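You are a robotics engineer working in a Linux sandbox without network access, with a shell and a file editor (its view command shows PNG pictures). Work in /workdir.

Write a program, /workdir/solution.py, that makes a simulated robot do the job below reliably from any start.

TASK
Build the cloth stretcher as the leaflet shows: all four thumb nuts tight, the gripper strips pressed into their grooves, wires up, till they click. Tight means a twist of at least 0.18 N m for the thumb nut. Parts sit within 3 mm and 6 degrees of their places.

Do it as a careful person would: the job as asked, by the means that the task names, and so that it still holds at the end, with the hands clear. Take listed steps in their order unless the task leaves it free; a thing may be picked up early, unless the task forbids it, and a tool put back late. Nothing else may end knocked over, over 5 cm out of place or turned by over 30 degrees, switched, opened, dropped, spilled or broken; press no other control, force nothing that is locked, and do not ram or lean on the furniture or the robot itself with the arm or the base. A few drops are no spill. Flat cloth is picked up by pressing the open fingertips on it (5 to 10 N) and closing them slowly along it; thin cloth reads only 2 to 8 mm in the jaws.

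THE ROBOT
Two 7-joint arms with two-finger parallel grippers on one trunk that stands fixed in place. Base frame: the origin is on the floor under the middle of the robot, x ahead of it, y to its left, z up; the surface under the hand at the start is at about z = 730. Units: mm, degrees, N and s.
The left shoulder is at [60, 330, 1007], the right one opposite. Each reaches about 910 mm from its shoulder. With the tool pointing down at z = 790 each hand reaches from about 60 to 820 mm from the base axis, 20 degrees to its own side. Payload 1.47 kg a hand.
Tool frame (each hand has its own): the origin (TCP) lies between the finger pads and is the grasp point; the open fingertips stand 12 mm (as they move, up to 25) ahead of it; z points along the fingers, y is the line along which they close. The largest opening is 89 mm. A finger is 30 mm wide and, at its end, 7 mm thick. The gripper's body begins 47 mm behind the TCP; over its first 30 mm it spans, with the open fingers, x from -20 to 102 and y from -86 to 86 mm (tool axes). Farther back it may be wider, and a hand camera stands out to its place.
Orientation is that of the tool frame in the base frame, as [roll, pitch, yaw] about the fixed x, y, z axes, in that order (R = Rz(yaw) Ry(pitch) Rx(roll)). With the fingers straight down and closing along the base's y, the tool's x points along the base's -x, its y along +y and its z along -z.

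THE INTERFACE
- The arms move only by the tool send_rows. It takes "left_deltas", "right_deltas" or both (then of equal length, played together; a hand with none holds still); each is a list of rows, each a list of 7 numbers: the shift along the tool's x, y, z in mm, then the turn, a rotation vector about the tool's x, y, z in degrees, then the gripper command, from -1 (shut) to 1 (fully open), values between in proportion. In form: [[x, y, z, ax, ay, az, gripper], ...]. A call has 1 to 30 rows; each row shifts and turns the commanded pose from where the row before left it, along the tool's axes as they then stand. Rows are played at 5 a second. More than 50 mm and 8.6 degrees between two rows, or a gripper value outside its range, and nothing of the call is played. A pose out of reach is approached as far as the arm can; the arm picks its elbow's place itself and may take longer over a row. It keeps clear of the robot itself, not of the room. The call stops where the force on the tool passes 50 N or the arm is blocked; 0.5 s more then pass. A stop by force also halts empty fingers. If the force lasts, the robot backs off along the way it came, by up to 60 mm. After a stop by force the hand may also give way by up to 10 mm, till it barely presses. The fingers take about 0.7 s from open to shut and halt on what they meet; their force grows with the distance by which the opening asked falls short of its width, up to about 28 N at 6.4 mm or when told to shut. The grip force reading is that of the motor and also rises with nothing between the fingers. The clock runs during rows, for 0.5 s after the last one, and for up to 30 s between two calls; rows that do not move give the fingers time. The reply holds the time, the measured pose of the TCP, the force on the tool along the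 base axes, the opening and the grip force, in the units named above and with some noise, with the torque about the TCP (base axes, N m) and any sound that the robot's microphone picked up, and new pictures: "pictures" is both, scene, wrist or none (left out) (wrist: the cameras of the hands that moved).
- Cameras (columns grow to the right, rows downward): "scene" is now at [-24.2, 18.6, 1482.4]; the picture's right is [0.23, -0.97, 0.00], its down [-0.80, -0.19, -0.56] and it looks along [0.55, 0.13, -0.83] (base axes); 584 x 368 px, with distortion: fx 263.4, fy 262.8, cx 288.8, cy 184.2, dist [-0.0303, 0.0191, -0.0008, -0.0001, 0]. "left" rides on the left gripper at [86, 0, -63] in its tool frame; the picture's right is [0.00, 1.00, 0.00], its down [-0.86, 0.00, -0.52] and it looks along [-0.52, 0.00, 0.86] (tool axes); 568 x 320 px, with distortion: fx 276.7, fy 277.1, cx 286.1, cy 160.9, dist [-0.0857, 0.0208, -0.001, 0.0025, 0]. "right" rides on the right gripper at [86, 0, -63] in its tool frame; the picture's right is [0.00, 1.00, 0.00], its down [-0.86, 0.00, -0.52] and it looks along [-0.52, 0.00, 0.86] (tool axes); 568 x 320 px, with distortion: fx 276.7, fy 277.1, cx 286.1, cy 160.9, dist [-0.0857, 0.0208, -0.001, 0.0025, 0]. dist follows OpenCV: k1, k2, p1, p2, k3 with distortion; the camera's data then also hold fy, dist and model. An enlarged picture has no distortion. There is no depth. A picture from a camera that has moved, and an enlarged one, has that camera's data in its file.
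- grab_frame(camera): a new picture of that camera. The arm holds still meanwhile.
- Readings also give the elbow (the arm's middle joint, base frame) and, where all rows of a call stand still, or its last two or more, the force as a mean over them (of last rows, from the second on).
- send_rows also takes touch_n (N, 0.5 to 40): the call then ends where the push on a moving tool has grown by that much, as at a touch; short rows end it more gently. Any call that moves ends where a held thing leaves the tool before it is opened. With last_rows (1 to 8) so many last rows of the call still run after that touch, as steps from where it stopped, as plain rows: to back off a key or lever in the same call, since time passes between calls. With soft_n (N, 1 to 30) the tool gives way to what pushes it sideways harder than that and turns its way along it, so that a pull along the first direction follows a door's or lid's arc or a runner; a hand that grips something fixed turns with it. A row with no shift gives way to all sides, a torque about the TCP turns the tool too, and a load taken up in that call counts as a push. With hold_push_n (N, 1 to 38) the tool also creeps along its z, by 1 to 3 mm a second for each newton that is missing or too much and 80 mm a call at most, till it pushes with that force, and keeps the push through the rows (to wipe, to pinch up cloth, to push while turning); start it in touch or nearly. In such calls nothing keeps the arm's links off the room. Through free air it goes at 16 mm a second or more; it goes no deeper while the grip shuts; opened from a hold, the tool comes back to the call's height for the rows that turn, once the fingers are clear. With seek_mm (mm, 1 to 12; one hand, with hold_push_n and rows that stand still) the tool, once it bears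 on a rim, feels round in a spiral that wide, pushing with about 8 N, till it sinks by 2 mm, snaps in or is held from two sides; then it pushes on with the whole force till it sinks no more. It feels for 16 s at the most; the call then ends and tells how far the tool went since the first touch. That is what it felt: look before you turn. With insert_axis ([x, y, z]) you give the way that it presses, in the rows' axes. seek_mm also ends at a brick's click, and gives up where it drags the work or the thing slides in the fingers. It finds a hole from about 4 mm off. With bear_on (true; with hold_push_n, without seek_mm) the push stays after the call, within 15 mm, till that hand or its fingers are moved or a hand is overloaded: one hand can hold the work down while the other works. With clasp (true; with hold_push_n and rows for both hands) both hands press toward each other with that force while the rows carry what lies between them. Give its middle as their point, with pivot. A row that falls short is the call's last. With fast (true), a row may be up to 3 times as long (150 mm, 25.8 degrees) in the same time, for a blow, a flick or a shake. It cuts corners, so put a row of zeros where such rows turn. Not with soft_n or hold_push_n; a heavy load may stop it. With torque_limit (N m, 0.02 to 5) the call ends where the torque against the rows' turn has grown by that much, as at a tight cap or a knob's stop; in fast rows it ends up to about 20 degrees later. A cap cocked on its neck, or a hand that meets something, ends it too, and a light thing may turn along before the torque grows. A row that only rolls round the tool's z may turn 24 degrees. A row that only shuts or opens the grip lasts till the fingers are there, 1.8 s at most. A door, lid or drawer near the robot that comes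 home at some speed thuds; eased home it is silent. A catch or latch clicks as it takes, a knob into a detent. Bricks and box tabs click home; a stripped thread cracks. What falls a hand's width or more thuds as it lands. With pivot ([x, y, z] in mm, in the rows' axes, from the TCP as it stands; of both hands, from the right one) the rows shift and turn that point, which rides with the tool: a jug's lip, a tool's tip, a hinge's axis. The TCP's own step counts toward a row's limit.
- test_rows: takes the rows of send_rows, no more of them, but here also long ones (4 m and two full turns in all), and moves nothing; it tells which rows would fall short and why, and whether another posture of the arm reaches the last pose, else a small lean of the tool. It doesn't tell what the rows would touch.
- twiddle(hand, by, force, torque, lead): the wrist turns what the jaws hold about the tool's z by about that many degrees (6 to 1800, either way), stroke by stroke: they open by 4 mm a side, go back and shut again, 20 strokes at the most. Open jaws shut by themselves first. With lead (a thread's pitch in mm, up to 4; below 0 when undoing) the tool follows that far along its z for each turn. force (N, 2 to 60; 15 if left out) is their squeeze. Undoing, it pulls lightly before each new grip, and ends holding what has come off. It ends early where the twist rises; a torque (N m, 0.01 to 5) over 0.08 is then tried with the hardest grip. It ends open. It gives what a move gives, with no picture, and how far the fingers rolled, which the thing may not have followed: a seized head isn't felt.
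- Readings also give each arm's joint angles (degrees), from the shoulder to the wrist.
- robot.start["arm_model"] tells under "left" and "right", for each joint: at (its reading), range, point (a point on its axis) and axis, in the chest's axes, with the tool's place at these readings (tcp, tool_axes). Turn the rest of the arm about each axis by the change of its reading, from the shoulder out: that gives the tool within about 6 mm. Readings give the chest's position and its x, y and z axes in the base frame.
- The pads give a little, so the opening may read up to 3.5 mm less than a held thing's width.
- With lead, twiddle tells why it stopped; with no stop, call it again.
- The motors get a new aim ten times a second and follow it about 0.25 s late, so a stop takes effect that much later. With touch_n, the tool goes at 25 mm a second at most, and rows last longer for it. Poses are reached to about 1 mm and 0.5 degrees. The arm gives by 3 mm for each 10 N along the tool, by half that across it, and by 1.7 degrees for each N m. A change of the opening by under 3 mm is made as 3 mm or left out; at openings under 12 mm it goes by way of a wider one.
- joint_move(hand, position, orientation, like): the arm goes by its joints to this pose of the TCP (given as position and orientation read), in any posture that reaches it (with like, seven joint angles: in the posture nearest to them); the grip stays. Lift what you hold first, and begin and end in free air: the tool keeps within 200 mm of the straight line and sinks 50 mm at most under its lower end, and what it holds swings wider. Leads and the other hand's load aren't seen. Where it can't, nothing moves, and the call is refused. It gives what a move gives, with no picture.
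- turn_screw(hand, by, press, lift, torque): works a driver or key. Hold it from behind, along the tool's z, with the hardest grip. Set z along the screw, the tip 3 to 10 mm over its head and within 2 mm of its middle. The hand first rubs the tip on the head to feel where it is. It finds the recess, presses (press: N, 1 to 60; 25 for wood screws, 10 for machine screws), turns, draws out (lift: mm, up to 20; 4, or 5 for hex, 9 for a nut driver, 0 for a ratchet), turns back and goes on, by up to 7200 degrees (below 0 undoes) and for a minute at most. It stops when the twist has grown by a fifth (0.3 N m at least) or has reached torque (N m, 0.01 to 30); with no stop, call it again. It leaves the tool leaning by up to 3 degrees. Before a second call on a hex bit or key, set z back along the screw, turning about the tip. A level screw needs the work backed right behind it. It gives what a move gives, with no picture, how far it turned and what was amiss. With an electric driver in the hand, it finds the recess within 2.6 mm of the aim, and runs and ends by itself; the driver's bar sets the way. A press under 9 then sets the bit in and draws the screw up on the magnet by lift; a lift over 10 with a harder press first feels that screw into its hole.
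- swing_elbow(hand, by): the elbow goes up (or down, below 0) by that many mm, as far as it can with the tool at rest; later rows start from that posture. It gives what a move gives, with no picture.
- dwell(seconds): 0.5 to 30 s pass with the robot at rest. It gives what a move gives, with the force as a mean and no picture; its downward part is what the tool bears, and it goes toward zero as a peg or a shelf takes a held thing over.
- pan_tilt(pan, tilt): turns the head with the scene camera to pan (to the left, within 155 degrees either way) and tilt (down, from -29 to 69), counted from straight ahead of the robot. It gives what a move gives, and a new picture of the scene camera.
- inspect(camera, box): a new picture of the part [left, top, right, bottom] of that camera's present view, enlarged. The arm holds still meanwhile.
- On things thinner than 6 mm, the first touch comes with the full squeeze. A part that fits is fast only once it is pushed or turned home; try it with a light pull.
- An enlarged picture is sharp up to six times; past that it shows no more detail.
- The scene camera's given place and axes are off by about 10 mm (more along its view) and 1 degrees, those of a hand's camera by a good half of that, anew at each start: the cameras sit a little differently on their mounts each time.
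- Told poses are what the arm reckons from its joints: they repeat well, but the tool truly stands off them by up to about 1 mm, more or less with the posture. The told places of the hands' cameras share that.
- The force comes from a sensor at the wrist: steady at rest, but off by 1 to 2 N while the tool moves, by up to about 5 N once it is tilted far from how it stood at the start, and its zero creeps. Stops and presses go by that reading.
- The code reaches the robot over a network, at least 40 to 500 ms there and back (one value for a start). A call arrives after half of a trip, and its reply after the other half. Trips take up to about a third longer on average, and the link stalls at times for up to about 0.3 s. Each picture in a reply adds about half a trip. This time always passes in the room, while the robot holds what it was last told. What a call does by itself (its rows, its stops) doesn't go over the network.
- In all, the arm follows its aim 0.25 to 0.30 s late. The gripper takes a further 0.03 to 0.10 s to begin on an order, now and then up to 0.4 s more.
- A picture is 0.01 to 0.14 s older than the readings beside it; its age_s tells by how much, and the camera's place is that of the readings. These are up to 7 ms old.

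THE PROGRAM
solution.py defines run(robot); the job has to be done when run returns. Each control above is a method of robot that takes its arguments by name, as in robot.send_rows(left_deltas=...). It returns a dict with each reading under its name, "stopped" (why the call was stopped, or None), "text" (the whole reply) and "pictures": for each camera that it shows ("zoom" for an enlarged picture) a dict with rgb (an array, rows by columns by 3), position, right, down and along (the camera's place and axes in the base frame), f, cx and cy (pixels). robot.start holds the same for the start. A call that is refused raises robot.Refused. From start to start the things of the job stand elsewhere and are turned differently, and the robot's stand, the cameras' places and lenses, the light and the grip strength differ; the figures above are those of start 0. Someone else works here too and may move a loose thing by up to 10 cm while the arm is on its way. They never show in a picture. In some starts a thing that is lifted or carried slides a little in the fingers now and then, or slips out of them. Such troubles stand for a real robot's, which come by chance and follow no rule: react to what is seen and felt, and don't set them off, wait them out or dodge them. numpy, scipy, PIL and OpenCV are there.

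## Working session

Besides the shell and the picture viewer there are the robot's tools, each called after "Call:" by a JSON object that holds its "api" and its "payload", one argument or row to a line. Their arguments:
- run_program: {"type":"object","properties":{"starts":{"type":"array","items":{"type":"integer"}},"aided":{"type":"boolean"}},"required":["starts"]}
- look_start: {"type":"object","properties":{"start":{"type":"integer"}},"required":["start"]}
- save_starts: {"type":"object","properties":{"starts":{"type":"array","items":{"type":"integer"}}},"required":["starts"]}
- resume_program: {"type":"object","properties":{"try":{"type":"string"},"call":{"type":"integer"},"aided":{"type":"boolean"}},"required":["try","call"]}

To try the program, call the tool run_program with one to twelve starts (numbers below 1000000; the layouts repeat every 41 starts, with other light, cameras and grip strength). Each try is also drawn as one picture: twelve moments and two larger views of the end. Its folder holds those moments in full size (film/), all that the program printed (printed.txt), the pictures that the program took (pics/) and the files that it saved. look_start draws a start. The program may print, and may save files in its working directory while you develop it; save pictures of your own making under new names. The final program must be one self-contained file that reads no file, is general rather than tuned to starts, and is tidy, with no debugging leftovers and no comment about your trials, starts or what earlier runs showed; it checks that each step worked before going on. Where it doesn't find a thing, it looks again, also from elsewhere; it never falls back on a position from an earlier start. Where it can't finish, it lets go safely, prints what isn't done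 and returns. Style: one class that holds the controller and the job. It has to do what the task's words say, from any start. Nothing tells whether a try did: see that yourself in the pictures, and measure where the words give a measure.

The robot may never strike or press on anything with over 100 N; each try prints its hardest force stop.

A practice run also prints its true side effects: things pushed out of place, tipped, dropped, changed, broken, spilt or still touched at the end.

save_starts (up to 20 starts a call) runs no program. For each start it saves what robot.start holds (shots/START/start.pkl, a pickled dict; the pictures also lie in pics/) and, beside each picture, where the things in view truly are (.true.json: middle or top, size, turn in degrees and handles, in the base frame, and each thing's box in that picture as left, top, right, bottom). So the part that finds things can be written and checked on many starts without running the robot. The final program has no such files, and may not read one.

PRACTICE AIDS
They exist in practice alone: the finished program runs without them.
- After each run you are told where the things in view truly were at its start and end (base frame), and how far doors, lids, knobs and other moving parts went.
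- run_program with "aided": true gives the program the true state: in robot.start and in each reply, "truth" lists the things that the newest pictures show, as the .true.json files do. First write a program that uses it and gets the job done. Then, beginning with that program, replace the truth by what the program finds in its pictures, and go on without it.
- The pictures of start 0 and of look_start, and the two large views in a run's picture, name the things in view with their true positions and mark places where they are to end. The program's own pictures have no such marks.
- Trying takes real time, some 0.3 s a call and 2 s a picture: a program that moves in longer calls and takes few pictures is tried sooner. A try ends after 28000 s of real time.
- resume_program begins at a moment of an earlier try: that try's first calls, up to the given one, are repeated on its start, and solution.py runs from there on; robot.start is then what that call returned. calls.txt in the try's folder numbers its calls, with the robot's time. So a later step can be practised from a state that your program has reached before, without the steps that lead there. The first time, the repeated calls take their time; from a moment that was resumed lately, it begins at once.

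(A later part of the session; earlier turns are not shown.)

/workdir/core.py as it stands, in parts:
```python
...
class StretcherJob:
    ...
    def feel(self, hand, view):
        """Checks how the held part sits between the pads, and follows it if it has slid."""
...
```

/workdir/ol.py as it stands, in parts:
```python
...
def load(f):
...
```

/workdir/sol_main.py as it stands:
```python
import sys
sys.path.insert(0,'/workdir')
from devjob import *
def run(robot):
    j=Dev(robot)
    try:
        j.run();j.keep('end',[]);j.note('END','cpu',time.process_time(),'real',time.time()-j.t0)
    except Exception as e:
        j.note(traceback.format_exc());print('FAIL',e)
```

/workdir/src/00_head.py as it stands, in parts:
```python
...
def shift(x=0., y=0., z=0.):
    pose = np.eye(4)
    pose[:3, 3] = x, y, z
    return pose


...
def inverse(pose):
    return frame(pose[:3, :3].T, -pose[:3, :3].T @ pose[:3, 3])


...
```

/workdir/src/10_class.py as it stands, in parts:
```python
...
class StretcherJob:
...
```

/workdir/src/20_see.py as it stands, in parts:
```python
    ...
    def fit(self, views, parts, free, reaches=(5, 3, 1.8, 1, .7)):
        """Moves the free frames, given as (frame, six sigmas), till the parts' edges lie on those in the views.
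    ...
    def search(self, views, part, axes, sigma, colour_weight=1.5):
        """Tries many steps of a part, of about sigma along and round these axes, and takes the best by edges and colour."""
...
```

View /tmp/a.png

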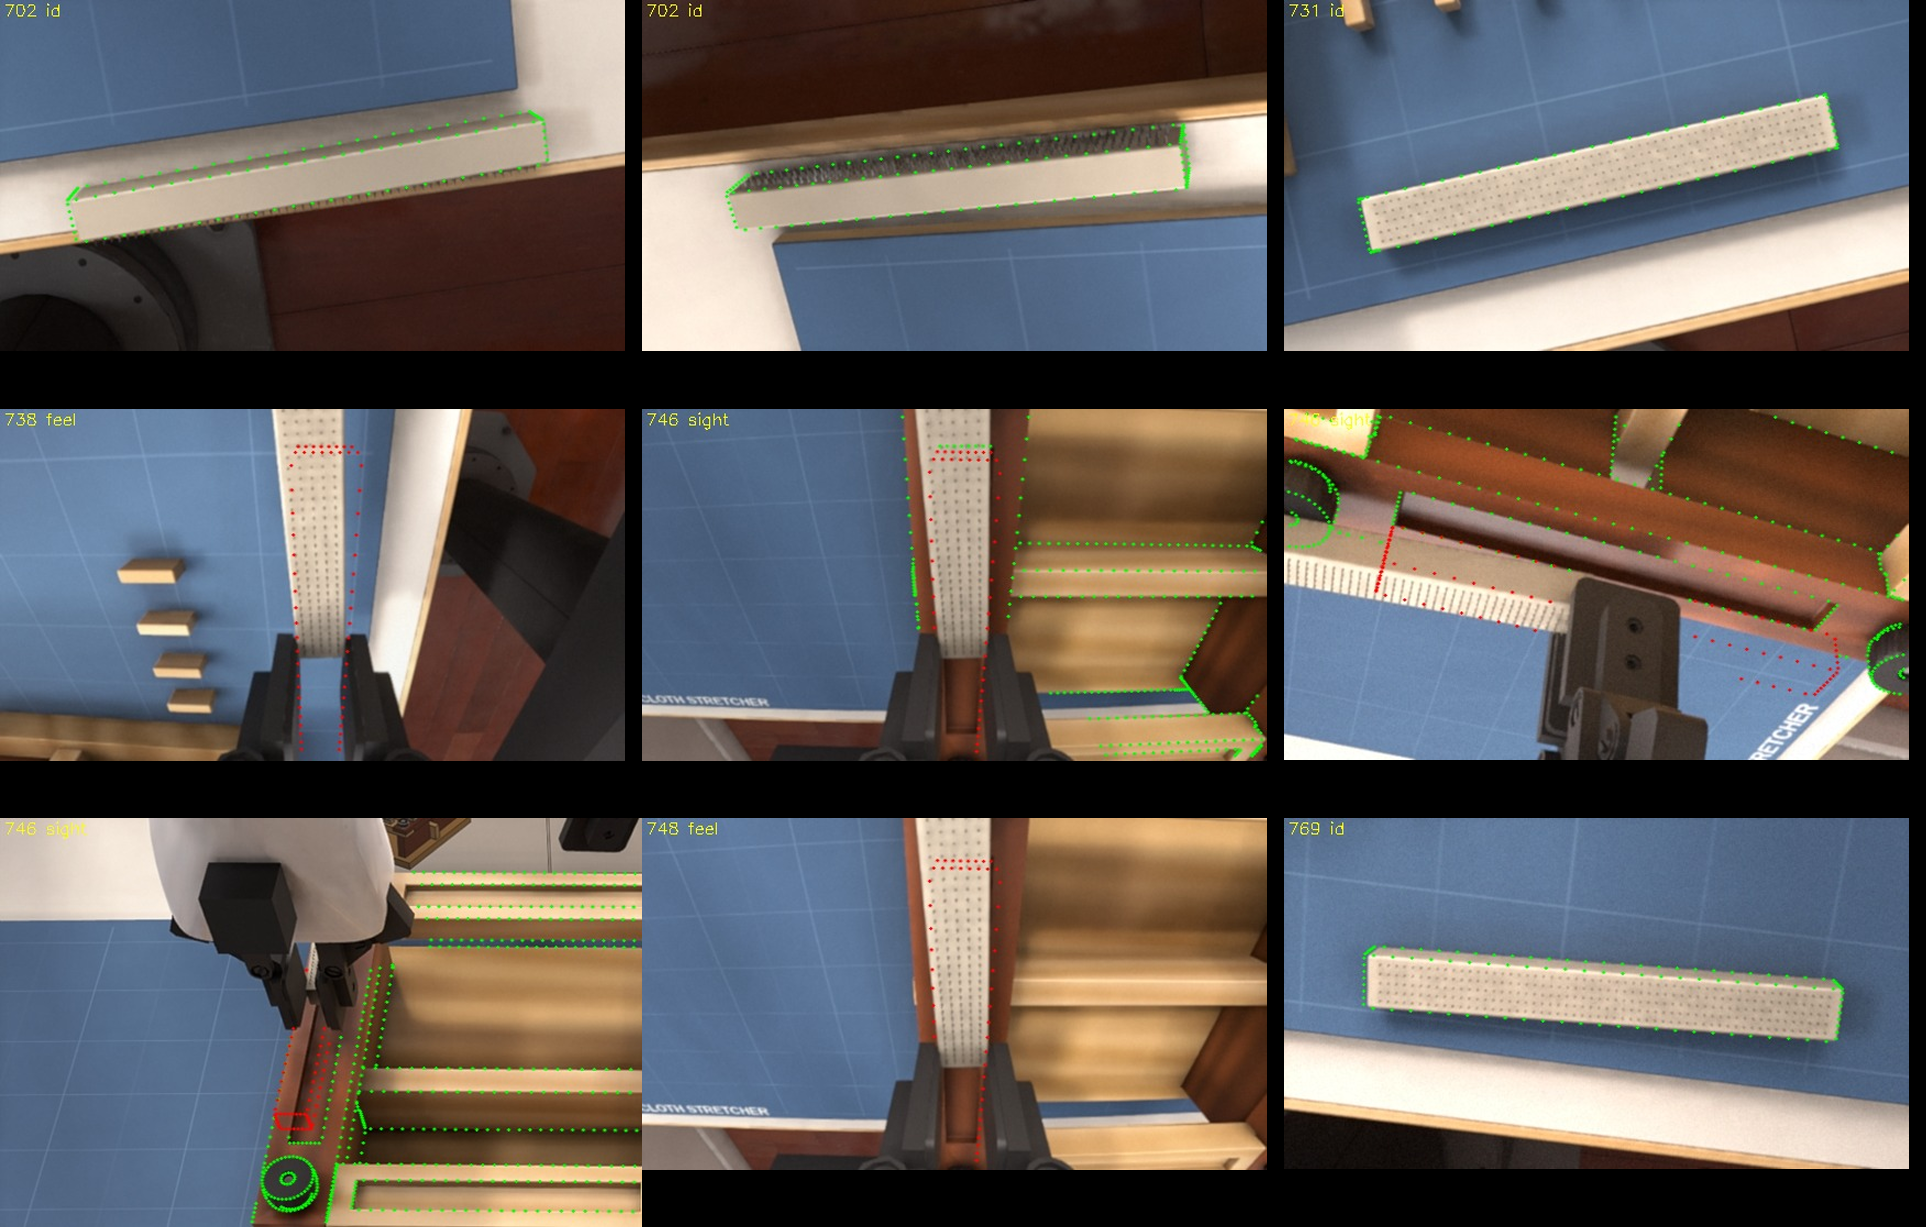

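```bash
cd /workdir && cat ol.py | head -20; cat > t52.py <<'E'
from ol import *
import multiprocessing as mp,random
def one(f):
    j,V=load(f);j.note=lambda*a:0
    hand=V[0].camera;part=j.held[hand]
    if part is None or part.kind=='nut': return None
    StretcherJob.feel(j,hand,V[0])
    t=time.process_time()
    def merit(): return j.search(V,part,np.eye(3),(.2,.1,.2,.1,.2,.1))+j.fit(V,[part],[],(.7,))[0].share
    start=part.pose;s0=j.fit(V,[part],[],(.7,))[0].share;m0=merit();opts=[]
    for x in range(-100,101,10):
        if abs(x)>=20 and abs(x-inverse(start)[0,3])<part.shape.size[0]/2+12:
            part.pose=start@shift(x)
            j.search(V,part,np.eye(3),(4,.2,1,.2,1.5,.5));j.fit(V,[part],[(part,(1,.3,1,.3,1,.3))],(1.5,1,.7));opts.append((merit(),x))
    return f,part.kind,s0,m0,max(opts),time.process_time()-t
if __name__=='__main__':
    cv2.setNumThreads(1)
    F=sorted(glob.glob('runs/04[13]_start*/st/*_feel.pkl'));random.seed(0);random.shuffle(F)
    F=['runs/043_start229/st/%04d_feel.pkl'%n for n in (738,748,751)]+F[:500]
    with mp.Pool(2) as P: R=[r for r in P.map(one,F,chunksize=4) if r]
    pickle.dump(R,open('/tmp/r52.pkl','wb'))
    print(len(R),np.mean([r[5] for r in R]))
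    for r in sorted(R,key=lambda r:r[3]-r[4][0])[:14]: print(r[0][5:],r[1],'sh %.2f m0 %.2f best %.2f at %d'%(r[2],r[3],*r[4]))
E
export OMP_NUM_THREADS=1 OPENBLAS_NUM_THREADS=1; time python t52.py
```

```text
"""offline helpers for st/*.pkl"""
import sys,glob,pickle
sys.path.insert(0,'/workdir')
from devjob import *
class R: Refused=Exception
def load(f):
    d=f.rsplit('/st/',1)[0]
    st,V,_=pickle.load(open(f,'rb'))
    fs=sorted(glob.glob(d+'/st/*stock.pkl'))
    r=R();r.start=pickle.load(open(fs[0],'rb'))[2] if fs else pickle.load(open('/workdir/shots/0/start.pkl','rb'))
    j=StretcherJob(r);vars(j).update(st);j.note=lambda*a:print(*[fmt(x) for x in a])
    for p in j.parts+[j.mat]: p.shape=SHAPES[p.kind]
    for x in j.fixtures:
        if x.boxes.shape==LEAFLET.shape and np.allclose(x.boxes,LEAFLET): x.boxes=LEAFLET
    for v in V:
        if not hasattr(v,'limbs'): v.limbs=[]
    return j,V
def crop(j,v,parts,point,half=14,size=420):
    cam=j.camera_of(v);c=project(v.picture,apply(inverse(cam),point[None]))[0]
    sc=v.picture['f']/apply(inverse(cam),point)[2];k=size/(2*half*sc)
393 0.42146428639185773
043_start229/st/0738_feel.pkl strip sh 0.63 m0 1.03 best 2.99 at -80
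043_start229/st/0738_feel.pkl strip sh 0.63 m0 1.03 best 2.99 at -80
043_start229/st/0748_feel.pkl strip sh 0.56 m0 1.27 best 2.87 at -70
043_start229/st/0751_feel.pkl strip sh 0.48 m0 1.62 best 3.07 at -70
043_start229/st/0751_feel.pkl strip sh 0.48 m0 1.62 best 3.07 at -70
041_start133/st/0100_feel.pkl cheek sh 0.68 m0 1.59 best 2.94 at -40
041_start172/st/0132_feel.pkl cheek sh 0.81 m0 1.91 best 3.19 at 70
041_start127/st/0129_feel.pkl cheek sh 0.80 m0 1.91 best 3.12 at 80
041_start127/st/0127_feel.pkl cheek sh 0.81 m0 2.01 best 3.20 at 80
041_start127/st/0090_feel.pkl cheek sh 0.78 m0 2.10 best 3.05 at 20
043_start249/st/0117_feel.pkl cheek sh 1.00 m0 2.00 best 2.91 at 70
041_start172/st/0752_feel.pkl strip sh 0.83 m0 2.23 best 3.03 at 30
041_start106/st/0254_feel.pkl cheek sh 0.93 m0 1.82 best 2.60 at 70
041_start106/st/0252_feel.pkl cheek sh 0.84 m0 2.07 best 2.84 at 70
real	1m47.691s
user	3m26.130s
sys	0m1.887s
```

```bash
cd /workdir && cat > t52.py <<'E'
from ol import *
import multiprocessing as mp,random
def one(f):
    j,V=load(f);j.note=lambda*a:0
    hand=V[0].camera;part=j.held[hand]
    if part is None or part.kind=='nut': return None
    StretcherJob.feel(j,hand,V[0])
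    start=part.pose;r0=j.fit(V,[part],[],(.7,))[0];opts=[]
    if r0.share>.75: return f,part.kind,r0.share,r0.count,(0,0,0)
    for x in range(-100,101,10):
        if abs(x)>=20 and abs(x-inverse(start)[0,3])<part.shape.size[0]/2+12:
            part.pose=start@shift(x)
            j.search(V,part,np.eye(3),(4,.2,1,.2,1.5,.5));r=j.fit(V,[part],[(part,(1,.3,1,.3,1,.3))],(1.5,1,.7))[0];opts.append((r.share,x,r.count))
    return f,part.kind,r0.share,r0.count,max(opts)
if __name__=='__main__':
    cv2.setNumThreads(1)
    F=sorted(glob.glob('runs/04[13]_start*/st/*_feel.pkl')+glob.glob('runs/038_start*/st/*_feel.pkl'))
    with mp.Pool(2) as P: R=[r for r in P.map(one,F,chunksize=4) if r]
    pickle.dump(R,open('/tmp/r52.pkl','wb'))
    print(len(R),sum(r[2]<=.75 for r in R))
    for r in sorted(R,key=lambda r:r[2]-r[4][0])[:22]: print(r[0][5:],r[1],'sh %.2f n%d best %.2f at %d n%d'%(r[2],r[3],*r[4]))
E
export OMP_NUM_THREADS=1 OPENBLAS_NUM_THREADS=1; time python t52.py
```

```text
839 89
038_start26/st/0729_feel.pkl strip sh 0.36 n33 best 0.84 at -90 n26
038_start26/st/0727_feel.pkl strip sh 0.36 n33 best 0.77 at -60 n28
043_start250/st/0082_feel.pkl cheek sh 0.57 n54 best 0.97 at -20 n42
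043_start231/st/0713_feel.pkl strip sh 0.46 n45 best 0.86 at -80 n31
043_start231/st/0711_feel.pkl strip sh 0.49 n45 best 0.84 at -100 n24
041_start130/st/0784_feel.pkl strip sh 0.53 n46 best 0.88 at 60 n35
038_start64/st/0765_feel.pkl strip sh 0.66 n65 best 0.97 at 60 n35
043_start232/st/0093_feel.pkl brace sh 0.69 n29 best 1.00 at 100 n29
043_start250/st/0065_feel.pkl brace sh 0.69 n26 best 1.00 at 80 n26
043_start229/st/0751_feel.pkl strip sh 0.48 n46 best 0.76 at 60 n34
043_start246/st/0624_feel.pkl strip sh 0.69 n35 best 0.97 at 40 n34
043_start229/st/0748_feel.pkl strip sh 0.56 n46 best 0.84 at 60 n31
041_start133/st/0954_feel.pkl strip sh 0.64 n39 best 0.90 at 40 n40
038_start61/st/0654_feel.pkl strip sh 0.46 n38 best 0.72 at 90 n33
038_start62/st/0695_feel.pkl strip sh 0.73 n54 best 0.99 at 30 n36
038_start90/st/1342_feel.pkl strip sh 0.66 n82 best 0.91 at -20 n74
041_start106/st/0783_feel.pkl strip sh 0.68 n56 best 0.91 at -40 n40
038_start61/st/0698_feel.pkl strip sh 0.70 n35 best 0.93 at 50 n34
041_start130/st/0636_feel.pkl strip sh 0.40 n53 best 0.62 at -70 n35
038_start70/st/0692_feel.pkl strip sh 0.69 n49 best 0.92 at -90 n34
041_start130/st/0726_feel.pkl strip sh 0.69 n75 best 0.92 at 30 n59
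041_start132/st/0986_feel.pkl strip sh 0.71 n59 best 0.93 at -40 n44
real	0m57.527s
user	1m47.276s
sys	0m4.926s
```

```bash
cd /workdir && cp sol_main.py solution.py && rm -rf runs/0[0-2]*/ov runs/03[0-5]*/ov 2>/dev/null; df -h /workdir | tail -1
```

```text
/dev/vda        252G   43G   39G  53% /
```

Call:
{"api": "run_program", "payload": {
  "starts": [251,252,253,254,255,256,257,258,259,260,261,262]
}}

```text
start 251: the program ran to its end; ended at 1767 s after 827 calls; force stops 0; side effects: none; picture: runs/044_start251/film.png
truly, at the start (base frame, mm): side cheek middle [652.0, -188.0, 788.0], turned 0.0 degrees; side cheek middle [652.0, -242.0, 788.0], turned 0.0 degrees; brace middle [652.0, 161.0, 756.0], turned 0.0 degrees; cross rail middle [870.0, 380.0, 744.0], turned 119.0 degrees; cross rail middle [697.0, 318.0, 747.0], turned -90.0 degrees; side rail middle [622.0, 318.0, 747.0], turned -90.0 degrees; side rail middle [547.0, 318.0, 747.0], turned -90.0 degrees; thumb nut middle [464.0, -234.0, 737.0], turned -110.0 degrees; thumb nut middle [909.0, -274.0, 737.0], turned -38.0 degrees; thumb nut middle [505.0, -456.0, 745.0], turned -122.0 degrees; thumb nut middle [691.0, -513.0, 737.0], turned 112.0 degrees; gripper strip middle [740.0, -298.0, 746.0], turned 0.0 degrees; gripper strip middle [740.0, -348.0, 746.0], turned 0.0 degrees; gripper strip middle [487.0, -338.0, 746.0], turned -96.0 degrees; gripper strip middle [831.0, -489.0, 738.0], turned -178.0 degrees; stretcher base middle [662.0, -10.0, 747.0], turned -90.0 degrees
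truly, at the end (base frame, mm): side cheek middle [659.0, -107.0, 796.0], turned 1.0 degrees; side cheek middle [653.0, 93.0, 796.0], turned 2.0 degrees; brace middle [656.0, -7.0, 775.0], turned 92.0 degrees; cross rail middle [756.0, -4.0, 825.0], turned 92.0 degrees; cross rail middle [556.0, -9.0, 825.0], turned 91.0 degrees; side rail middle [658.0, -107.0, 825.0], turned -178.0 degrees; side rail middle [654.0, 93.0, 825.0], turned -178.0 degrees; thumb nut middle [559.0, -109.0, 841.0], turned -107.0 degrees; thumb nut middle [753.0, 96.0, 841.0], turned 129.0 degrees; thumb nut middle [553.0, 90.0, 841.0], turned -92.0 degrees; thumb nut middle [759.0, -104.0, 841.0], turned 118.0 degrees; gripper strip middle [658.0, -107.0, 837.0], turned 2.0 degrees; gripper strip middle [654.0, 93.0, 837.0], turned 2.0 degrees; gripper strip middle [555.0, -9.0, 838.0], turned -89.0 degrees; gripper strip middle [756.0, -4.0, 837.0], turned -88.0 degrees
Trying again: the strip does not sit in its place.
Trying again: the strip does not sit in its place.
Trying again: the strip holds fast in its place.
The stretcher is built.

start 252: the program ran to its end; ended at 1867 s after 795 calls; force stops 0; side effects: none; picture: runs/044_start252/film.png
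truly, at the start (base frame, mm): side cheek middle [602.0, -138.0, 788.0], turned 0.0 degrees; side cheek middle [602.0, -192.0, 788.0], turned 0.0 degrees; brace middle [602.0, 211.0, 756.0], turned 0.0 degrees; cross rail middle [811.0, 416.0, 745.0], turned 31.0 degrees; cross rail middle [647.0, 368.0, 747.0], turned -90.0 degrees; side rail middle [572.0, 368.0, 747.0], turned -90.0 degrees; side rail middle [500.0, 382.0, 747.0], turned 85.0 degrees; thumb nut middle [699.0, -487.0, 737.0], turned 87.0 degrees; thumb nut middle [681.0, -400.0, 745.0], turned 107.0 degrees; thumb nut middle [479.0, -309.0, 745.0], turned 79.0 degrees; thumb nut middle [788.0, -395.0, 740.0], turned -14.0 degrees; gripper strip middle [690.0, -248.0, 746.0], turned 0.0 degrees; gripper strip middle [690.0, -298.0, 746.0], turned 0.0 degrees; gripper strip middle [586.0, -331.0, 746.0], turned 0.0 degrees; gripper strip middle [572.0, -483.0, 738.0], turned 160.0 degrees; stretcher base middle [612.0, 40.0, 747.0], turned -90.0 degrees
truly, at the end (base frame, mm): side cheek middle [603.0, -63.0, 796.0], turned 1.0 degrees; side cheek middle [601.0, 137.0, 796.0], turned 1.0 degrees; brace middle [602.0, 37.0, 775.0], turned -89.0 degrees; cross rail middle [702.0, 38.0, 825.0], turned -89.0 degrees; cross rail middle [502.0, 35.0, 825.0], turned -89.0 degrees; side rail middle [603.0, -63.0, 825.0], turned -179.0 degrees; side rail middle [601.0, 137.0, 825.0], turned 1.0 degrees; thumb nut middle [703.0, -62.0, 841.0], turned 176.0 degrees; thumb nut middle [501.0, 135.0, 841.0], turned 166.0 degrees; thumb nut middle [503.0, -64.0, 841.0], turned 109.0 degrees; thumb nut middle [701.0, 138.0, 841.0], turned -175.0 degrees; gripper strip middle [603.0, -63.0, 837.0], turned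 1.0 degrees; gripper strip middle [601.0, 137.0, 837.0], turned 1.0 degrees; gripper strip middle [502.0, 35.0, 837.0], turned 91.0 degrees; gripper strip middle [702.0, 38.0, 837.0], turned 91.0 degrees
Trying again: the fingers did not close well on the nut.
The stretcher is built.

start 253: the program ran to its end; ended at 1804 s after 889 calls; force stops 0; side effects: none; picture: runs/044_start253/film.png
truly, at the start (base frame, mm): side cheek middle [502.0, -88.0, 788.0], turned 0.0 degrees; side cheek middle [502.0, -142.0, 788.0], turned 0.0 degrees; brace middle [502.0, 261.0, 756.0], turned 0.0 degrees; cross rail middle [705.0, 474.0, 745.0], turned 159.0 degrees; cross rail middle [547.0, 418.0, 747.0], turned -90.0 degrees; side rail middle [472.0, 418.0, 747.0], turned -90.0 degrees; side rail middle [322.0, 362.0, 745.0], turned 90.0 degrees; thumb nut middle [319.0, -331.0, 741.0], turned 118.0 degrees; thumb nut middle [332.0, -30.0, 745.0], turned -131.0 degrees; thumb nut middle [318.0, -203.0, 740.0], turned 157.0 degrees; thumb nut middle [611.0, -367.0, 741.0], turned 165.0 degrees; gripper strip middle [590.0, -198.0, 746.0], turned 0.0 degrees; gripper strip middle [590.0, -248.0, 746.0], turned 0.0 degrees; gripper strip middle [383.0, -272.0, 746.0], turned -98.0 degrees; gripper strip middle [576.0, -421.0, 738.0], turned 8.0 degrees; stretcher base middle [512.0, 90.0, 747.0], turned -90.0 degrees
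truly, at the end (base frame, mm): side cheek middle [510.0, 190.0, 796.0], turned -1.0 degrees; side cheek middle [506.0, -9.0, 796.0], turned -1.0 degrees; brace middle [508.0, 90.0, 775.0], turned -91.0 degrees; cross rail middle [408.0, 92.0, 825.0], turned 89.0 degrees; cross rail middle [609.0, 88.0, 825.0], turned -91.0 degrees; side rail middle [506.0, -10.0, 825.0], turned 179.0 degrees; side rail middle [510.0, 191.0, 825.0], turned 179.0 degrees; thumb nut middle [410.0, 192.0, 841.0], turned 92.0 degrees; thumb nut middle [606.0, -11.0, 841.0], turned -57.0 degrees; thumb nut middle [610.0, 188.0, 841.0], turned 122.0 degrees; thumb nut middle [406.0, -8.0, 841.0], turned 14.0 degrees; gripper strip middle [408.0, 92.0, 837.0], turned 89.0 degrees; gripper strip middle [510.0, 191.0, 837.0], turned -1.0 degrees; gripper strip middle [506.0, -10.0, 837.0], turned 179.0 degrees; gripper strip middle [609.0, 88.0, 837.0], turned 89.0 degrees; yellow t-shirt middle [516.0, -760.0, 732.0], its own corners (two of the hem, then the upper outer ends) [[333.0, -895.0, 732.0], [334.0, -626.0, 735.0], [603.0, -551.0, 733.0], [603.0, -969.0, 733.0]], the middle of its top edge [676.0, -760.0, 732.0], 100% lying open
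Trying again: the cheek slipped out of the fingers.
Trying again: the strip is no longer where it was.
The stretcher is built.

start 254: the program ran to its end; ended at 1758 s after 788 calls; force stops 0; side effects: none; picture: runs/044_start254/film.png
truly, at the start (base frame, mm): side cheek middle [402.0, -188.0, 788.0], turned 0.0 degrees; side cheek middle [402.0, -242.0, 788.0], turned 0.0 degrees; brace middle [402.0, 161.0, 756.0], turned 0.0 degrees; cross rail middle [598.0, 287.0, 746.0], turned 6.0 degrees; cross rail middle [447.0, 318.0, 747.0], turned -90.0 degrees; side rail middle [372.0, 318.0, 747.0], turned -90.0 degrees; side rail middle [297.0, 318.0, 747.0], turned -90.0 degrees; thumb nut middle [503.0, -467.0, 741.0], turned -167.0 degrees; thumb nut middle [335.0, -376.0, 745.0], turned -118.0 degrees; thumb nut middle [706.0, -322.0, 737.0], turned 2.0 degrees; thumb nut middle [616.0, -306.0, 737.0], turned -135.0 degrees; gripper strip middle [490.0, -298.0, 746.0], turned 0.0 degrees; gripper strip middle [455.0, -345.0, 746.0], turned 168.0 degrees; gripper strip middle [210.0, -221.0, 738.0], turned 88.0 degrees; gripper strip middle [390.0, -482.0, 743.0], turned 157.0 degrees; stretcher base middle [412.0, -10.0, 747.0], turned -90.0 degrees
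truly, at the end (base frame, mm): side cheek middle [406.0, 93.0, 796.0], turned 0.0 degrees; side cheek middle [406.0, -106.0, 796.0], turned 0.0 degrees; brace middle [406.0, -7.0, 775.0], turned -90.0 degrees; cross rail middle [306.0, -7.0, 825.0], turned -90.0 degrees; cross rail middle [507.0, -7.0, 825.0], turned 90.0 degrees; side rail middle [407.0, -107.0, 825.0], turned 180.0 degrees; side rail middle [406.0, 93.0, 825.0], turned 180.0 degrees; thumb nut middle [306.0, -106.0, 841.0], turned 96.0 degrees; thumb nut middle [506.0, -107.0, 841.0], turned -73.0 degrees; thumb nut middle [306.0, 93.0, 841.0], turned -66.0 degrees; thumb nut middle [506.0, 93.0, 841.0], turned -95.0 degrees; gripper strip middle [306.0, -7.0, 837.0], turned 90.0 degrees; gripper strip middle [406.0, 93.0, 837.0], turned 180.0 degrees; gripper strip middle [407.0, -107.0, 837.0], turned 0.0 degrees; gripper strip middle [507.0, -7.0, 837.0], turned -90.0 degrees; thread reel middle [527.0, -590.0, 751.0], turned -90.0 degrees
The stretcher is built.

start 255: the program ran to its end; ended at 1934 s after 859 calls; force stops 0; side effects: none; picture: runs/044_start255/film.png
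truly, at the start (base frame, mm): side cheek middle [602.0, -88.0, 788.0], turned 0.0 degrees; side cheek middle [602.0, -142.0, 788.0], turned 0.0 degrees; brace middle [602.0, 261.0, 756.0], turned 0.0 degrees; cross rail middle [816.0, 424.0, 745.0], turned -24.0 degrees; cross rail middle [646.0, 438.0, 747.0], turned 82.0 degrees; side rail middle [572.0, 418.0, 747.0], turned -90.0 degrees; side rail middle [450.0, 416.0, 747.0], turned -96.0 degrees; thumb nut middle [504.0, -343.0, 745.0], turned -177.0 degrees; thumb nut middle [562.0, -412.0, 737.0], turned -119.0 degrees; thumb nut middle [452.0, -53.0, 745.0], turned 86.0 degrees; thumb nut middle [763.0, -123.0, 745.0], turned -75.0 degrees; gripper strip middle [690.0, -198.0, 746.0], turned 0.0 degrees; gripper strip middle [641.0, -253.0, 746.0], turned 169.0 degrees; gripper strip middle [437.0, 107.0, 746.0], turned -96.0 degrees; gripper strip middle [408.0, -191.0, 738.0], turned -87.0 degrees; yellow t-shirt middle [615.0, -760.0, 732.0], its own corners (two of the hem, then the upper outer ends) [[433.0, -895.0, 732.0], [433.0, -626.0, 735.0], [703.0, -551.0, 733.0], [703.0, -969.0, 733.0]], the middle of its top edge [776.0, -760.0, 732.0], 100% lying open
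truly, at the end (base frame, mm): side cheek middle [586.0, -28.0, 796.0], turned 1.0 degrees; side cheek middle [584.0, 171.0, 796.0], turned 1.0 degrees; brace middle [585.0, 71.0, 775.0], turned -89.0 degrees; cross rail middle [685.0, 73.0, 825.0], turned -89.0 degrees; cross rail middle [484.0, 70.0, 825.0], turned -89.0 degrees; side rail middle [586.0, -28.0, 825.0], turned -179.0 degrees; side rail middle [583.0, 172.0, 825.0], turned -179.0 degrees; thumb nut middle [484.0, 170.0, 841.0], turned -169.0 degrees; thumb nut middle [686.0, -27.0, 841.0], turned -153.0 degrees; thumb nut middle [486.0, -30.0, 841.0], turned -11.0 degrees; thumb nut middle [684.0, 172.0, 841.0], turned -11.0 degrees; gripper strip middle [583.0, 172.0, 837.0], turned 1.0 degrees; gripper strip middle [484.0, 70.0, 837.0], turned -89.0 degrees; gripper strip middle [586.0, -28.0, 837.0], turned 1.0 degrees; gripper strip middle [685.0, 73.0, 837.0], turned 91.0 degrees
Trying again: the fingers did not close well on the nut.
The stretcher is built.

start 256: the program ran to its end; ended at 1975 s after 926 calls; force stops 0; side effects: none; picture: runs/044_start256/film.png
truly, at the start (base frame, mm): side cheek middle [602.0, -138.0, 788.0], turned 0.0 degrees; side cheek middle [602.0, -192.0, 788.0], turned 0.0 degrees; brace middle [602.0, 211.0, 756.0], turned 0.0 degrees; cross rail middle [799.0, 429.0, 745.0], turned -68.0 degrees; cross rail middle [647.0, 368.0, 747.0], turned -90.0 degrees; side rail middle [589.0, 432.0, 747.0], turned 91.0 degrees; side rail middle [460.0, 447.0, 747.0], turned 101.0 degrees; thumb nut middle [542.0, -482.0, 737.0], turned -117.0 degrees; thumb nut middle [804.0, -310.0, 737.0], turned -71.0 degrees; thumb nut middle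 [633.0, -463.0, 737.0], turned 66.0 degrees; thumb nut middle [755.0, -162.0, 745.0], turned 141.0 degrees; gripper strip middle [716.0, -247.0, 746.0], turned 179.0 degrees; gripper strip middle [690.0, -298.0, 746.0], turned 0.0 degrees; gripper strip middle [514.0, -248.0, 746.0], turned 0.0 degrees; gripper strip middle [514.0, -298.0, 746.0], turned 0.0 degrees; stretcher base middle [612.0, 40.0, 747.0], turned -90.0 degrees
truly, at the end (base frame, mm): side cheek middle [599.0, -60.0, 796.0], turned 1.0 degrees; side cheek middle [597.0, 140.0, 796.0], turned 1.0 degrees; brace middle [598.0, 40.0, 775.0], turned -89.0 degrees; cross rail middle [698.0, 41.0, 825.0], turned 91.0 degrees; cross rail middle [498.0, 39.0, 825.0], turned -90.0 degrees; side rail middle [600.0, -60.0, 825.0], turned -179.0 degrees; side rail middle [597.0, 140.0, 825.0], turned 1.0 degrees; thumb nut middle [497.0, 139.0, 841.0], turned -4.0 degrees; thumb nut middle [697.0, 141.0, 841.0], turned 78.0 degrees; thumb nut middle [699.0, -59.0, 841.0], turned 25.0 degrees; thumb nut middle [499.0, -61.0, 841.0], turned -163.0 degrees; gripper strip middle [597.0, 140.0, 837.0], turned -179.0 degrees; gripper strip middle [698.0, 41.0, 837.0], turned 91.0 degrees; gripper strip middle [600.0, -60.0, 837.0], turned 1.0 degrees; gripper strip middle [498.0, 39.0, 837.0], turned 90.0 degrees
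Trying again: the nut slipped out of the fingers.
Trying again: the nut slipped out of the fingers.
The stretcher is built.

start 257: the program ran to its end; ended at 2002 s after 807 calls; force stops 0; side effects: none; picture: runs/044_start257/film.png
truly, at the start (base frame, mm): side cheek middle [602.0, 12.0, 788.0], turned 0.0 degrees; side cheek middle [602.0, -42.0, 788.0], turned 0.0 degrees; brace middle [602.0, 361.0, 756.0], turned 0.0 degrees; cross rail middle [722.0, 518.0, 747.0], turned -90.0 degrees; cross rail middle [647.0, 518.0, 747.0], turned -90.0 degrees; side rail middle [568.0, 581.0, 747.0], turned -91.0 degrees; side rail middle [469.0, 583.0, 747.0], turned -106.0 degrees; thumb nut middle [413.0, -262.0, 737.0], turned -40.0 degrees; thumb nut middle [590.0, -196.0, 745.0], turned 158.0 degrees; thumb nut middle [445.0, -7.0, 745.0], turned 126.0 degrees; thumb nut middle [644.0, -245.0, 745.0], turned -156.0 degrees; gripper strip middle [690.0, -98.0, 746.0], turned 0.0 degrees; gripper strip middle [690.0, -148.0, 746.0], turned 0.0 degrees; gripper strip middle [408.0, 192.0, 738.0], turned -95.0 degrees; gripper strip middle [478.0, -178.0, 746.0], turned -38.0 degrees; stretcher base middle [612.0, 190.0, 747.0], turned -90.0 degrees
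truly, at the end (base frame, mm): side cheek middle [613.0, 89.0, 796.0], turned 0.0 degrees; side cheek middle [614.0, 289.0, 796.0], turned 0.0 degrees; brace middle [613.0, 189.0, 775.0], turned 90.0 degrees; cross rail middle [713.0, 188.0, 825.0], turned 89.0 degrees; cross rail middle [513.0, 189.0, 825.0], turned -90.0 degrees; side rail middle [612.0, 89.0, 825.0], turned 179.0 degrees; side rail middle [614.0, 289.0, 825.0], turned 180.0 degrees; thumb nut middle [513.0, 89.0, 841.0], turned -41.0 degrees; thumb nut middle [714.0, 288.0, 841.0], turned 174.0 degrees; thumb nut middle [514.0, 289.0, 841.0], turned -174.0 degrees; thumb nut middle [713.0, 88.0, 841.0], turned 161.0 degrees; gripper strip middle [713.0, 188.0, 837.0], turned -91.0 degrees; gripper strip middle [612.0, 89.0, 837.0], turned -1.0 degrees; gripper strip middle [513.0, 189.0, 837.0], turned 90.0 degrees; gripper strip middle [614.0, 289.0, 837.0], turned 0.0 degrees
The stretcher is built.

start 258: the program ran to its end; ended at 1842 s after 770 calls; force stops 0; side effects: none; picture: runs/044_start258/film.png
truly, at the start (base frame, mm): side cheek middle [552.0, -38.0, 788.0], turned 0.0 degrees; side cheek middle [552.0, -92.0, 788.0], turned 0.0 degrees; brace middle [552.0, 311.0, 756.0], turned 0.0 degrees; cross rail middle [672.0, 468.0, 747.0], turned -90.0 degrees; cross rail middle [597.0, 468.0, 747.0], turned -90.0 degrees; side rail middle [522.0, 468.0, 747.0], turned -90.0 degrees; side rail middle [447.0, 468.0, 747.0], turned -90.0 degrees; thumb nut middle [406.0, -86.0, 745.0], turned 34.0 degrees; thumb nut middle [862.0, -148.0, 737.0], turned -130.0 degrees; thumb nut middle [741.0, -242.0, 737.0], turned -82.0 degrees; thumb nut middle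 [768.0, -188.0, 737.0], turned 63.0 degrees; gripper strip middle [640.0, -148.0, 746.0], turned 0.0 degrees; gripper strip middle [640.0, -198.0, 746.0], turned 0.0 degrees; gripper strip middle [693.0, -352.0, 738.0], turned -15.0 degrees; gripper strip middle [479.0, -145.0, 746.0], turned 3.0 degrees; stretcher base middle [562.0, 140.0, 747.0], turned -90.0 degrees
truly, at the end (base frame, mm): side cheek middle [561.0, 236.0, 796.0], turned 0.0 degrees; side cheek middle [563.0, 36.0, 796.0], turned 0.0 degrees; brace middle [562.0, 136.0, 775.0], turned -90.0 degrees; cross rail middle [462.0, 135.0, 825.0], turned 90.0 degrees; cross rail middle [663.0, 137.0, 825.0], turned -90.0 degrees; side rail middle [564.0, 36.0, 825.0], turned -180.0 degrees; side rail middle [562.0, 236.0, 825.0], turned -180.0 degrees; thumb nut middle [661.0, 236.0, 841.0], turned 5.0 degrees; thumb nut middle [663.0, 36.0, 841.0], turned -30.0 degrees; thumb nut middle [463.0, 35.0, 841.0], turned -94.0 degrees; thumb nut middle [461.0, 235.0, 841.0], turned -135.0 degrees; gripper strip middle [462.0, 135.0, 837.0], turned 90.0 degrees; gripper strip middle [663.0, 137.0, 837.0], turned -90.0 degrees; gripper strip middle [562.0, 236.0, 837.0], turned 0.0 degrees; gripper strip middle [564.0, 36.0, 837.0], turned 0.0 degrees; yellow t-shirt middle [566.0, -710.0, 732.0], its own corners (two of the hem, then the upper outer ends) [[383.0, -845.0, 732.0], [384.0, -576.0, 735.0], [653.0, -501.0, 733.0], [653.0, -919.0, 733.0]], the middle of its top edge [726.0, -710.0, 732.0], 100% lying open
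Trying again: the fingers did not close well on the nut.
Trying again: the strip slipped out of the fingers.
The stretcher is built.

start 259: the program ran to its end; ended at 5918 s after 2305 calls; force stops 0; side effects: none; picture: runs/044_start259/film.png
truly, at the start (base frame, mm): side cheek middle [652.0, -38.0, 788.0], turned 0.0 degrees; side cheek middle [652.0, -92.0, 788.0], turned 0.0 degrees; brace middle [652.0, 311.0, 756.0], turned 0.0 degrees; cross rail middle [772.0, 468.0, 747.0], turned -90.0 degrees; cross rail middle [697.0, 468.0, 747.0], turned -90.0 degrees; side rail middle [622.0, 468.0, 747.0], turned -90.0 degrees; side rail middle [547.0, 468.0, 747.0], turned -90.0 degrees; thumb nut middle [609.0, -237.0, 745.0], turned -142.0 degrees; thumb nut middle [822.0, -22.0, 745.0], turned 12.0 degrees; thumb nut middle [690.0, -308.0, 745.0], turned 157.0 degrees; thumb nut middle [594.0, -377.0, 737.0], turned -135.0 degrees; gripper strip middle [740.0, -148.0, 746.0], turned 0.0 degrees; gripper strip middle [740.0, -198.0, 746.0], turned 0.0 degrees; gripper strip middle [484.0, 93.0, 746.0], turned 114.0 degrees; gripper strip middle [564.0, -198.0, 746.0], turned 0.0 degrees; yellow t-shirt middle [665.0, -710.0, 732.0], its own corners (two of the hem, then the upper outer ends) [[483.0, -845.0, 732.0], [483.0, -576.0, 735.0], [753.0, -501.0, 733.0], [753.0, -919.0, 733.0]], the middle of its top edge [826.0, -710.0, 732.0], 100% lying open
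truly, at the end (base frame, mm): side cheek middle [608.0, 272.0, 796.0], turned 0.0 degrees; side cheek middle [609.0, 73.0, 796.0], turned 0.0 degrees; brace middle [608.0, 173.0, 775.0], turned 90.0 degrees; cross rail middle [708.0, 173.0, 825.0], turned -90.0 degrees; cross rail middle [508.0, 173.0, 825.0], turned -90.0 degrees; side rail middle [609.0, 73.0, 825.0], turned -180.0 degrees; side rail middle [608.0, 273.0, 825.0], turned 180.0 degrees; thumb nut middle [509.0, 73.0, 841.0], turned 137.0 degrees; thumb nut middle [709.0, 73.0, 841.0], turned 39.0 degrees; thumb nut middle [708.0, 272.0, 841.0], turned 45.0 degrees; thumb nut middle [508.0, 273.0, 841.0], turned -98.0 degrees; gripper strip middle [609.0, 73.0, 837.0], turned 0.0 degrees; gripper strip middle [708.0, 173.0, 837.0], turned -90.0 degrees; gripper strip middle [466.0, -62.0, 738.0], turned -93.0 degrees; gripper strip middle [508.0, 173.0, 838.0], turned 90.0 degrees
Trying again: the fingers did not close well on the cross rail.
Trying again: the fingers met something beside the nut.
Trying again: the fingers met something beside the nut.
Trying again: the fingers met something beside the nut.
Trying again: no loose nut is in sight.
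Trying again: the fingers met something beside the nut.
Trying again: no strip lies where one was seen.
Trying again: the fingers met something beside the strip.
Trying again: the strip does not sit in its place.
Trying again: the strip holds fast in its place.
Trying again: the strip slipped out of the fingers.
Trying again: the fingers met something beside the strip.
Trying again: the fingers did not close well on the strip.
Trying again: no loose strip is in sight.
Trying again: no loose strip is in sight.
Trying again: no strip lies where one was seen.
Trying again: the fingers did not close well on the strip.
Trying again: the fingers did not close well on the strip.
Trying again: the fingers did not close well on the strip.
Trying again: the fingers did not close well on the strip.
Stopped: no loose strip is in sight.
Not done: 1 x strip.

start 260: the program ran to its end; ended at 2135 s after 1009 calls; force stops 0; side effects: none; picture: runs/044_start260/film.png
truly, at the start (base frame, mm): side cheek middle [502.0, -138.0, 788.0], turned 0.0 degrees; side cheek middle [502.0, -192.0, 788.0], turned 0.0 degrees; brace middle [502.0, 211.0, 756.0], turned 0.0 degrees; cross rail middle [737.0, 448.0, 739.0], turned -68.0 degrees; cross rail middle [547.0, 368.0, 747.0], turned -90.0 degrees; side rail middle [472.0, 368.0, 747.0], turned -90.0 degrees; side rail middle [372.0, 374.0, 747.0], turned -86.0 degrees; thumb nut middle [451.0, -431.0, 737.0], turned 40.0 degrees; thumb nut middle [640.0, -372.0, 745.0], turned -91.0 degrees; thumb nut middle [552.0, -331.0, 745.0], turned 90.0 degrees; thumb nut middle [440.0, -480.0, 737.0], turned -1.0 degrees; gripper strip middle [590.0, -248.0, 746.0], turned 0.0 degrees; gripper strip middle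 [590.0, -298.0, 746.0], turned 0.0 degrees; gripper strip middle [352.0, -263.0, 746.0], turned 88.0 degrees; gripper strip middle [319.0, -59.0, 743.0], turned 82.0 degrees; stretcher base middle [512.0, 40.0, 747.0], turned -90.0 degrees
truly, at the end (base frame, mm): side cheek middle [514.0, 136.0, 796.0], turned 0.0 degrees; side cheek middle [514.0, -64.0, 796.0], turned 0.0 degrees; brace middle [514.0, 36.0, 775.0], turned -90.0 degrees; cross rail middle [414.0, 35.0, 825.0], turned 90.0 degrees; cross rail middle [614.0, 36.0, 825.0], turned 90.0 degrees; side rail middle [515.0, -64.0, 825.0], turned -180.0 degrees; side rail middle [513.0, 136.0, 825.0], turned -180.0 degrees; thumb nut middle [414.0, -64.0, 841.0], turned 145.0 degrees; thumb nut middle [614.0, 136.0, 841.0], turned -121.0 degrees; thumb nut middle [614.0, -64.0, 841.0], turned 163.0 degrees; thumb nut middle [414.0, 136.0, 841.0], turned 133.0 degrees; gripper strip middle [414.0, 35.0, 837.0], turned 90.0 degrees; gripper strip middle [614.0, 36.0, 837.0], turned 90.0 degrees; gripper strip middle [513.0, 136.0, 837.0], turned -180.0 degrees; gripper strip middle [515.0, -64.0, 837.0], turned 0.0 degrees; yellow t-shirt middle [515.0, -810.0, 732.0], its own corners (two of the hem, then the upper outer ends) [[333.0, -945.0, 732.0], [333.0, -676.0, 735.0], [603.0, -601.0, 733.0], [603.0, -1019.0, 733.0]], the middle of its top edge [676.0, -810.0, 732.0], 100% lying open
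Trying again: the strip does not go into its place.
Trying again: the strip does not sit in its place.
The stretcher is built.

start 261: the program ran to its end; ended at 1648 s after 791 calls; force stops 0; side effects: none; picture: runs/044_start261/film.png
truly, at the start (base frame, mm): side cheek middle [502.0, -88.0, 788.0], turned 0.0 degrees; side cheek middle [502.0, -142.0, 788.0], turned 0.0 degrees; brace middle [502.0, 261.0, 756.0], turned 0.0 degrees; cross rail middle [688.0, 437.0, 746.0], turned 61.0 degrees; cross rail middle [547.0, 418.0, 747.0], turned -90.0 degrees; side rail middle [472.0, 418.0, 747.0], turned -90.0 degrees; side rail middle [386.0, 445.0, 747.0], turned 86.0 degrees; thumb nut middle [720.0, -274.0, 737.0], turned -38.0 degrees; thumb nut middle [381.0, -290.0, 745.0], turned 63.0 degrees; thumb nut middle [399.0, -369.0, 741.0], turned 28.0 degrees; thumb nut middle [595.0, -348.0, 745.0], turned -10.0 degrees; gripper strip middle [590.0, -198.0, 746.0], turned 0.0 degrees; gripper strip middle [590.0, -248.0, 746.0], turned 0.0 degrees; gripper strip middle [414.0, -198.0, 746.0], turned 0.0 degrees; gripper strip middle [329.0, -20.0, 746.0], turned 110.0 degrees; stretcher base middle [512.0, 90.0, 747.0], turned -90.0 degrees
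truly, at the end (base frame, mm): side cheek middle [508.0, 190.0, 796.0], turned 1.0 degrees; side cheek middle [511.0, -9.0, 796.0], turned 1.0 degrees; brace middle [509.0, 91.0, 775.0], turned -89.0 degrees; cross rail middle [409.0, 90.0, 825.0], turned -89.0 degrees; cross rail middle [610.0, 92.0, 825.0], turned 91.0 degrees; side rail middle [508.0, 191.0, 825.0], turned -179.0 degrees; side rail middle [511.0, -9.0, 825.0], turned 1.0 degrees; thumb nut middle [411.0, -10.0, 841.0], turned 28.0 degrees; thumb nut middle [408.0, 189.0, 841.0], turned 94.0 degrees; thumb nut middle [608.0, 191.0, 841.0], turned -107.0 degrees; thumb nut middle [611.0, -8.0, 841.0], turned -15.0 degrees; gripper strip middle [409.0, 90.0, 837.0], turned 91.0 degrees; gripper strip middle [610.0, 92.0, 837.0], turned 91.0 degrees; gripper strip middle [508.0, 191.0, 837.0], turned 1.0 degrees; gripper strip middle [511.0, -9.0, 837.0], turned 1.0 degrees; yellow t-shirt middle [515.0, -760.0, 732.0], its own corners (two of the hem, then the upper outer ends) [[333.0, -895.0, 732.0], [333.0, -626.0, 735.0], [603.0, -551.0, 733.0], [603.0, -969.0, 733.0]], the middle of its top edge [676.0, -760.0, 732.0], 100% lying open
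The stretcher is built.

start 262: the program ran to its end; ended at 1840 s after 880 calls; force stops 0; side effects: none; picture: runs/044_start262/film.png
truly, at the start (base frame, mm): side cheek middle [652.0, -38.0, 788.0], turned 0.0 degrees; side cheek middle [652.0, -92.0, 788.0], turned 0.0 degrees; brace middle [652.0, 311.0, 756.0], turned 0.0 degrees; cross rail middle [772.0, 468.0, 747.0], turned -90.0 degrees; cross rail middle [697.0, 468.0, 747.0], turned -90.0 degrees; side rail middle [622.0, 468.0, 747.0], turned -90.0 degrees; side rail middle [547.0, 468.0, 747.0], turned -90.0 degrees; thumb nut middle [498.0, -39.0, 745.0], turned -13.0 degrees; thumb nut middle [865.0, -219.0, 737.0], turned -166.0 degrees; thumb nut middle [555.0, -137.0, 745.0], turned -84.0 degrees; thumb nut middle [759.0, -288.0, 745.0], turned 32.0 degrees; gripper strip middle [740.0, -148.0, 746.0], turned 0.0 degrees; gripper strip middle [740.0, -198.0, 746.0], turned 0.0 degrees; gripper strip middle [551.0, -379.0, 738.0], turned -163.0 degrees; gripper strip middle [708.0, -302.0, 746.0], turned 90.0 degrees; yellow t-shirt middle [665.0, -710.0, 732.0], its own corners (two of the hem, then the upper outer ends) [[483.0, -845.0, 732.0], [483.0, -576.0, 735.0], [753.0, -501.0, 733.0], [753.0, -919.0, 733.0]], the middle of its top edge [826.0, -710.0, 732.0], 100% lying open
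truly, at the end (base frame, mm): side cheek middle [660.0, 242.0, 796.0], turned 0.0 degrees; side cheek middle [659.0, 42.0, 796.0], turned 0.0 degrees; brace middle [659.0, 142.0, 775.0], turned 90.0 degrees; cross rail middle [760.0, 141.0, 825.0], turned 90.0 degrees; cross rail middle [559.0, 142.0, 825.0], turned 90.0 degrees; side rail middle [659.0, 242.0, 825.0], turned 179.0 degrees; side rail middle [659.0, 41.0, 825.0], turned 0.0 degrees; thumb nut middle [559.0, 42.0, 841.0], turned -2.0 degrees; thumb nut middle [759.0, 41.0, 841.0], turned -19.0 degrees; thumb nut middle [760.0, 241.0, 841.0], turned -174.0 degrees; thumb nut middle [560.0, 242.0, 841.0], turned 15.0 degrees; gripper strip middle [559.0, 142.0, 837.0], turned 90.0 degrees; gripper strip middle [760.0, 141.0, 837.0], turned 90.0 degrees; gripper strip middle [659.0, 41.0, 837.0], turned 180.0 degrees; gripper strip middle [659.0, 242.0, 837.0], turned -1.0 degrees
Trying again: the strip slipped out of the fingers.
The stretcher is built.
```

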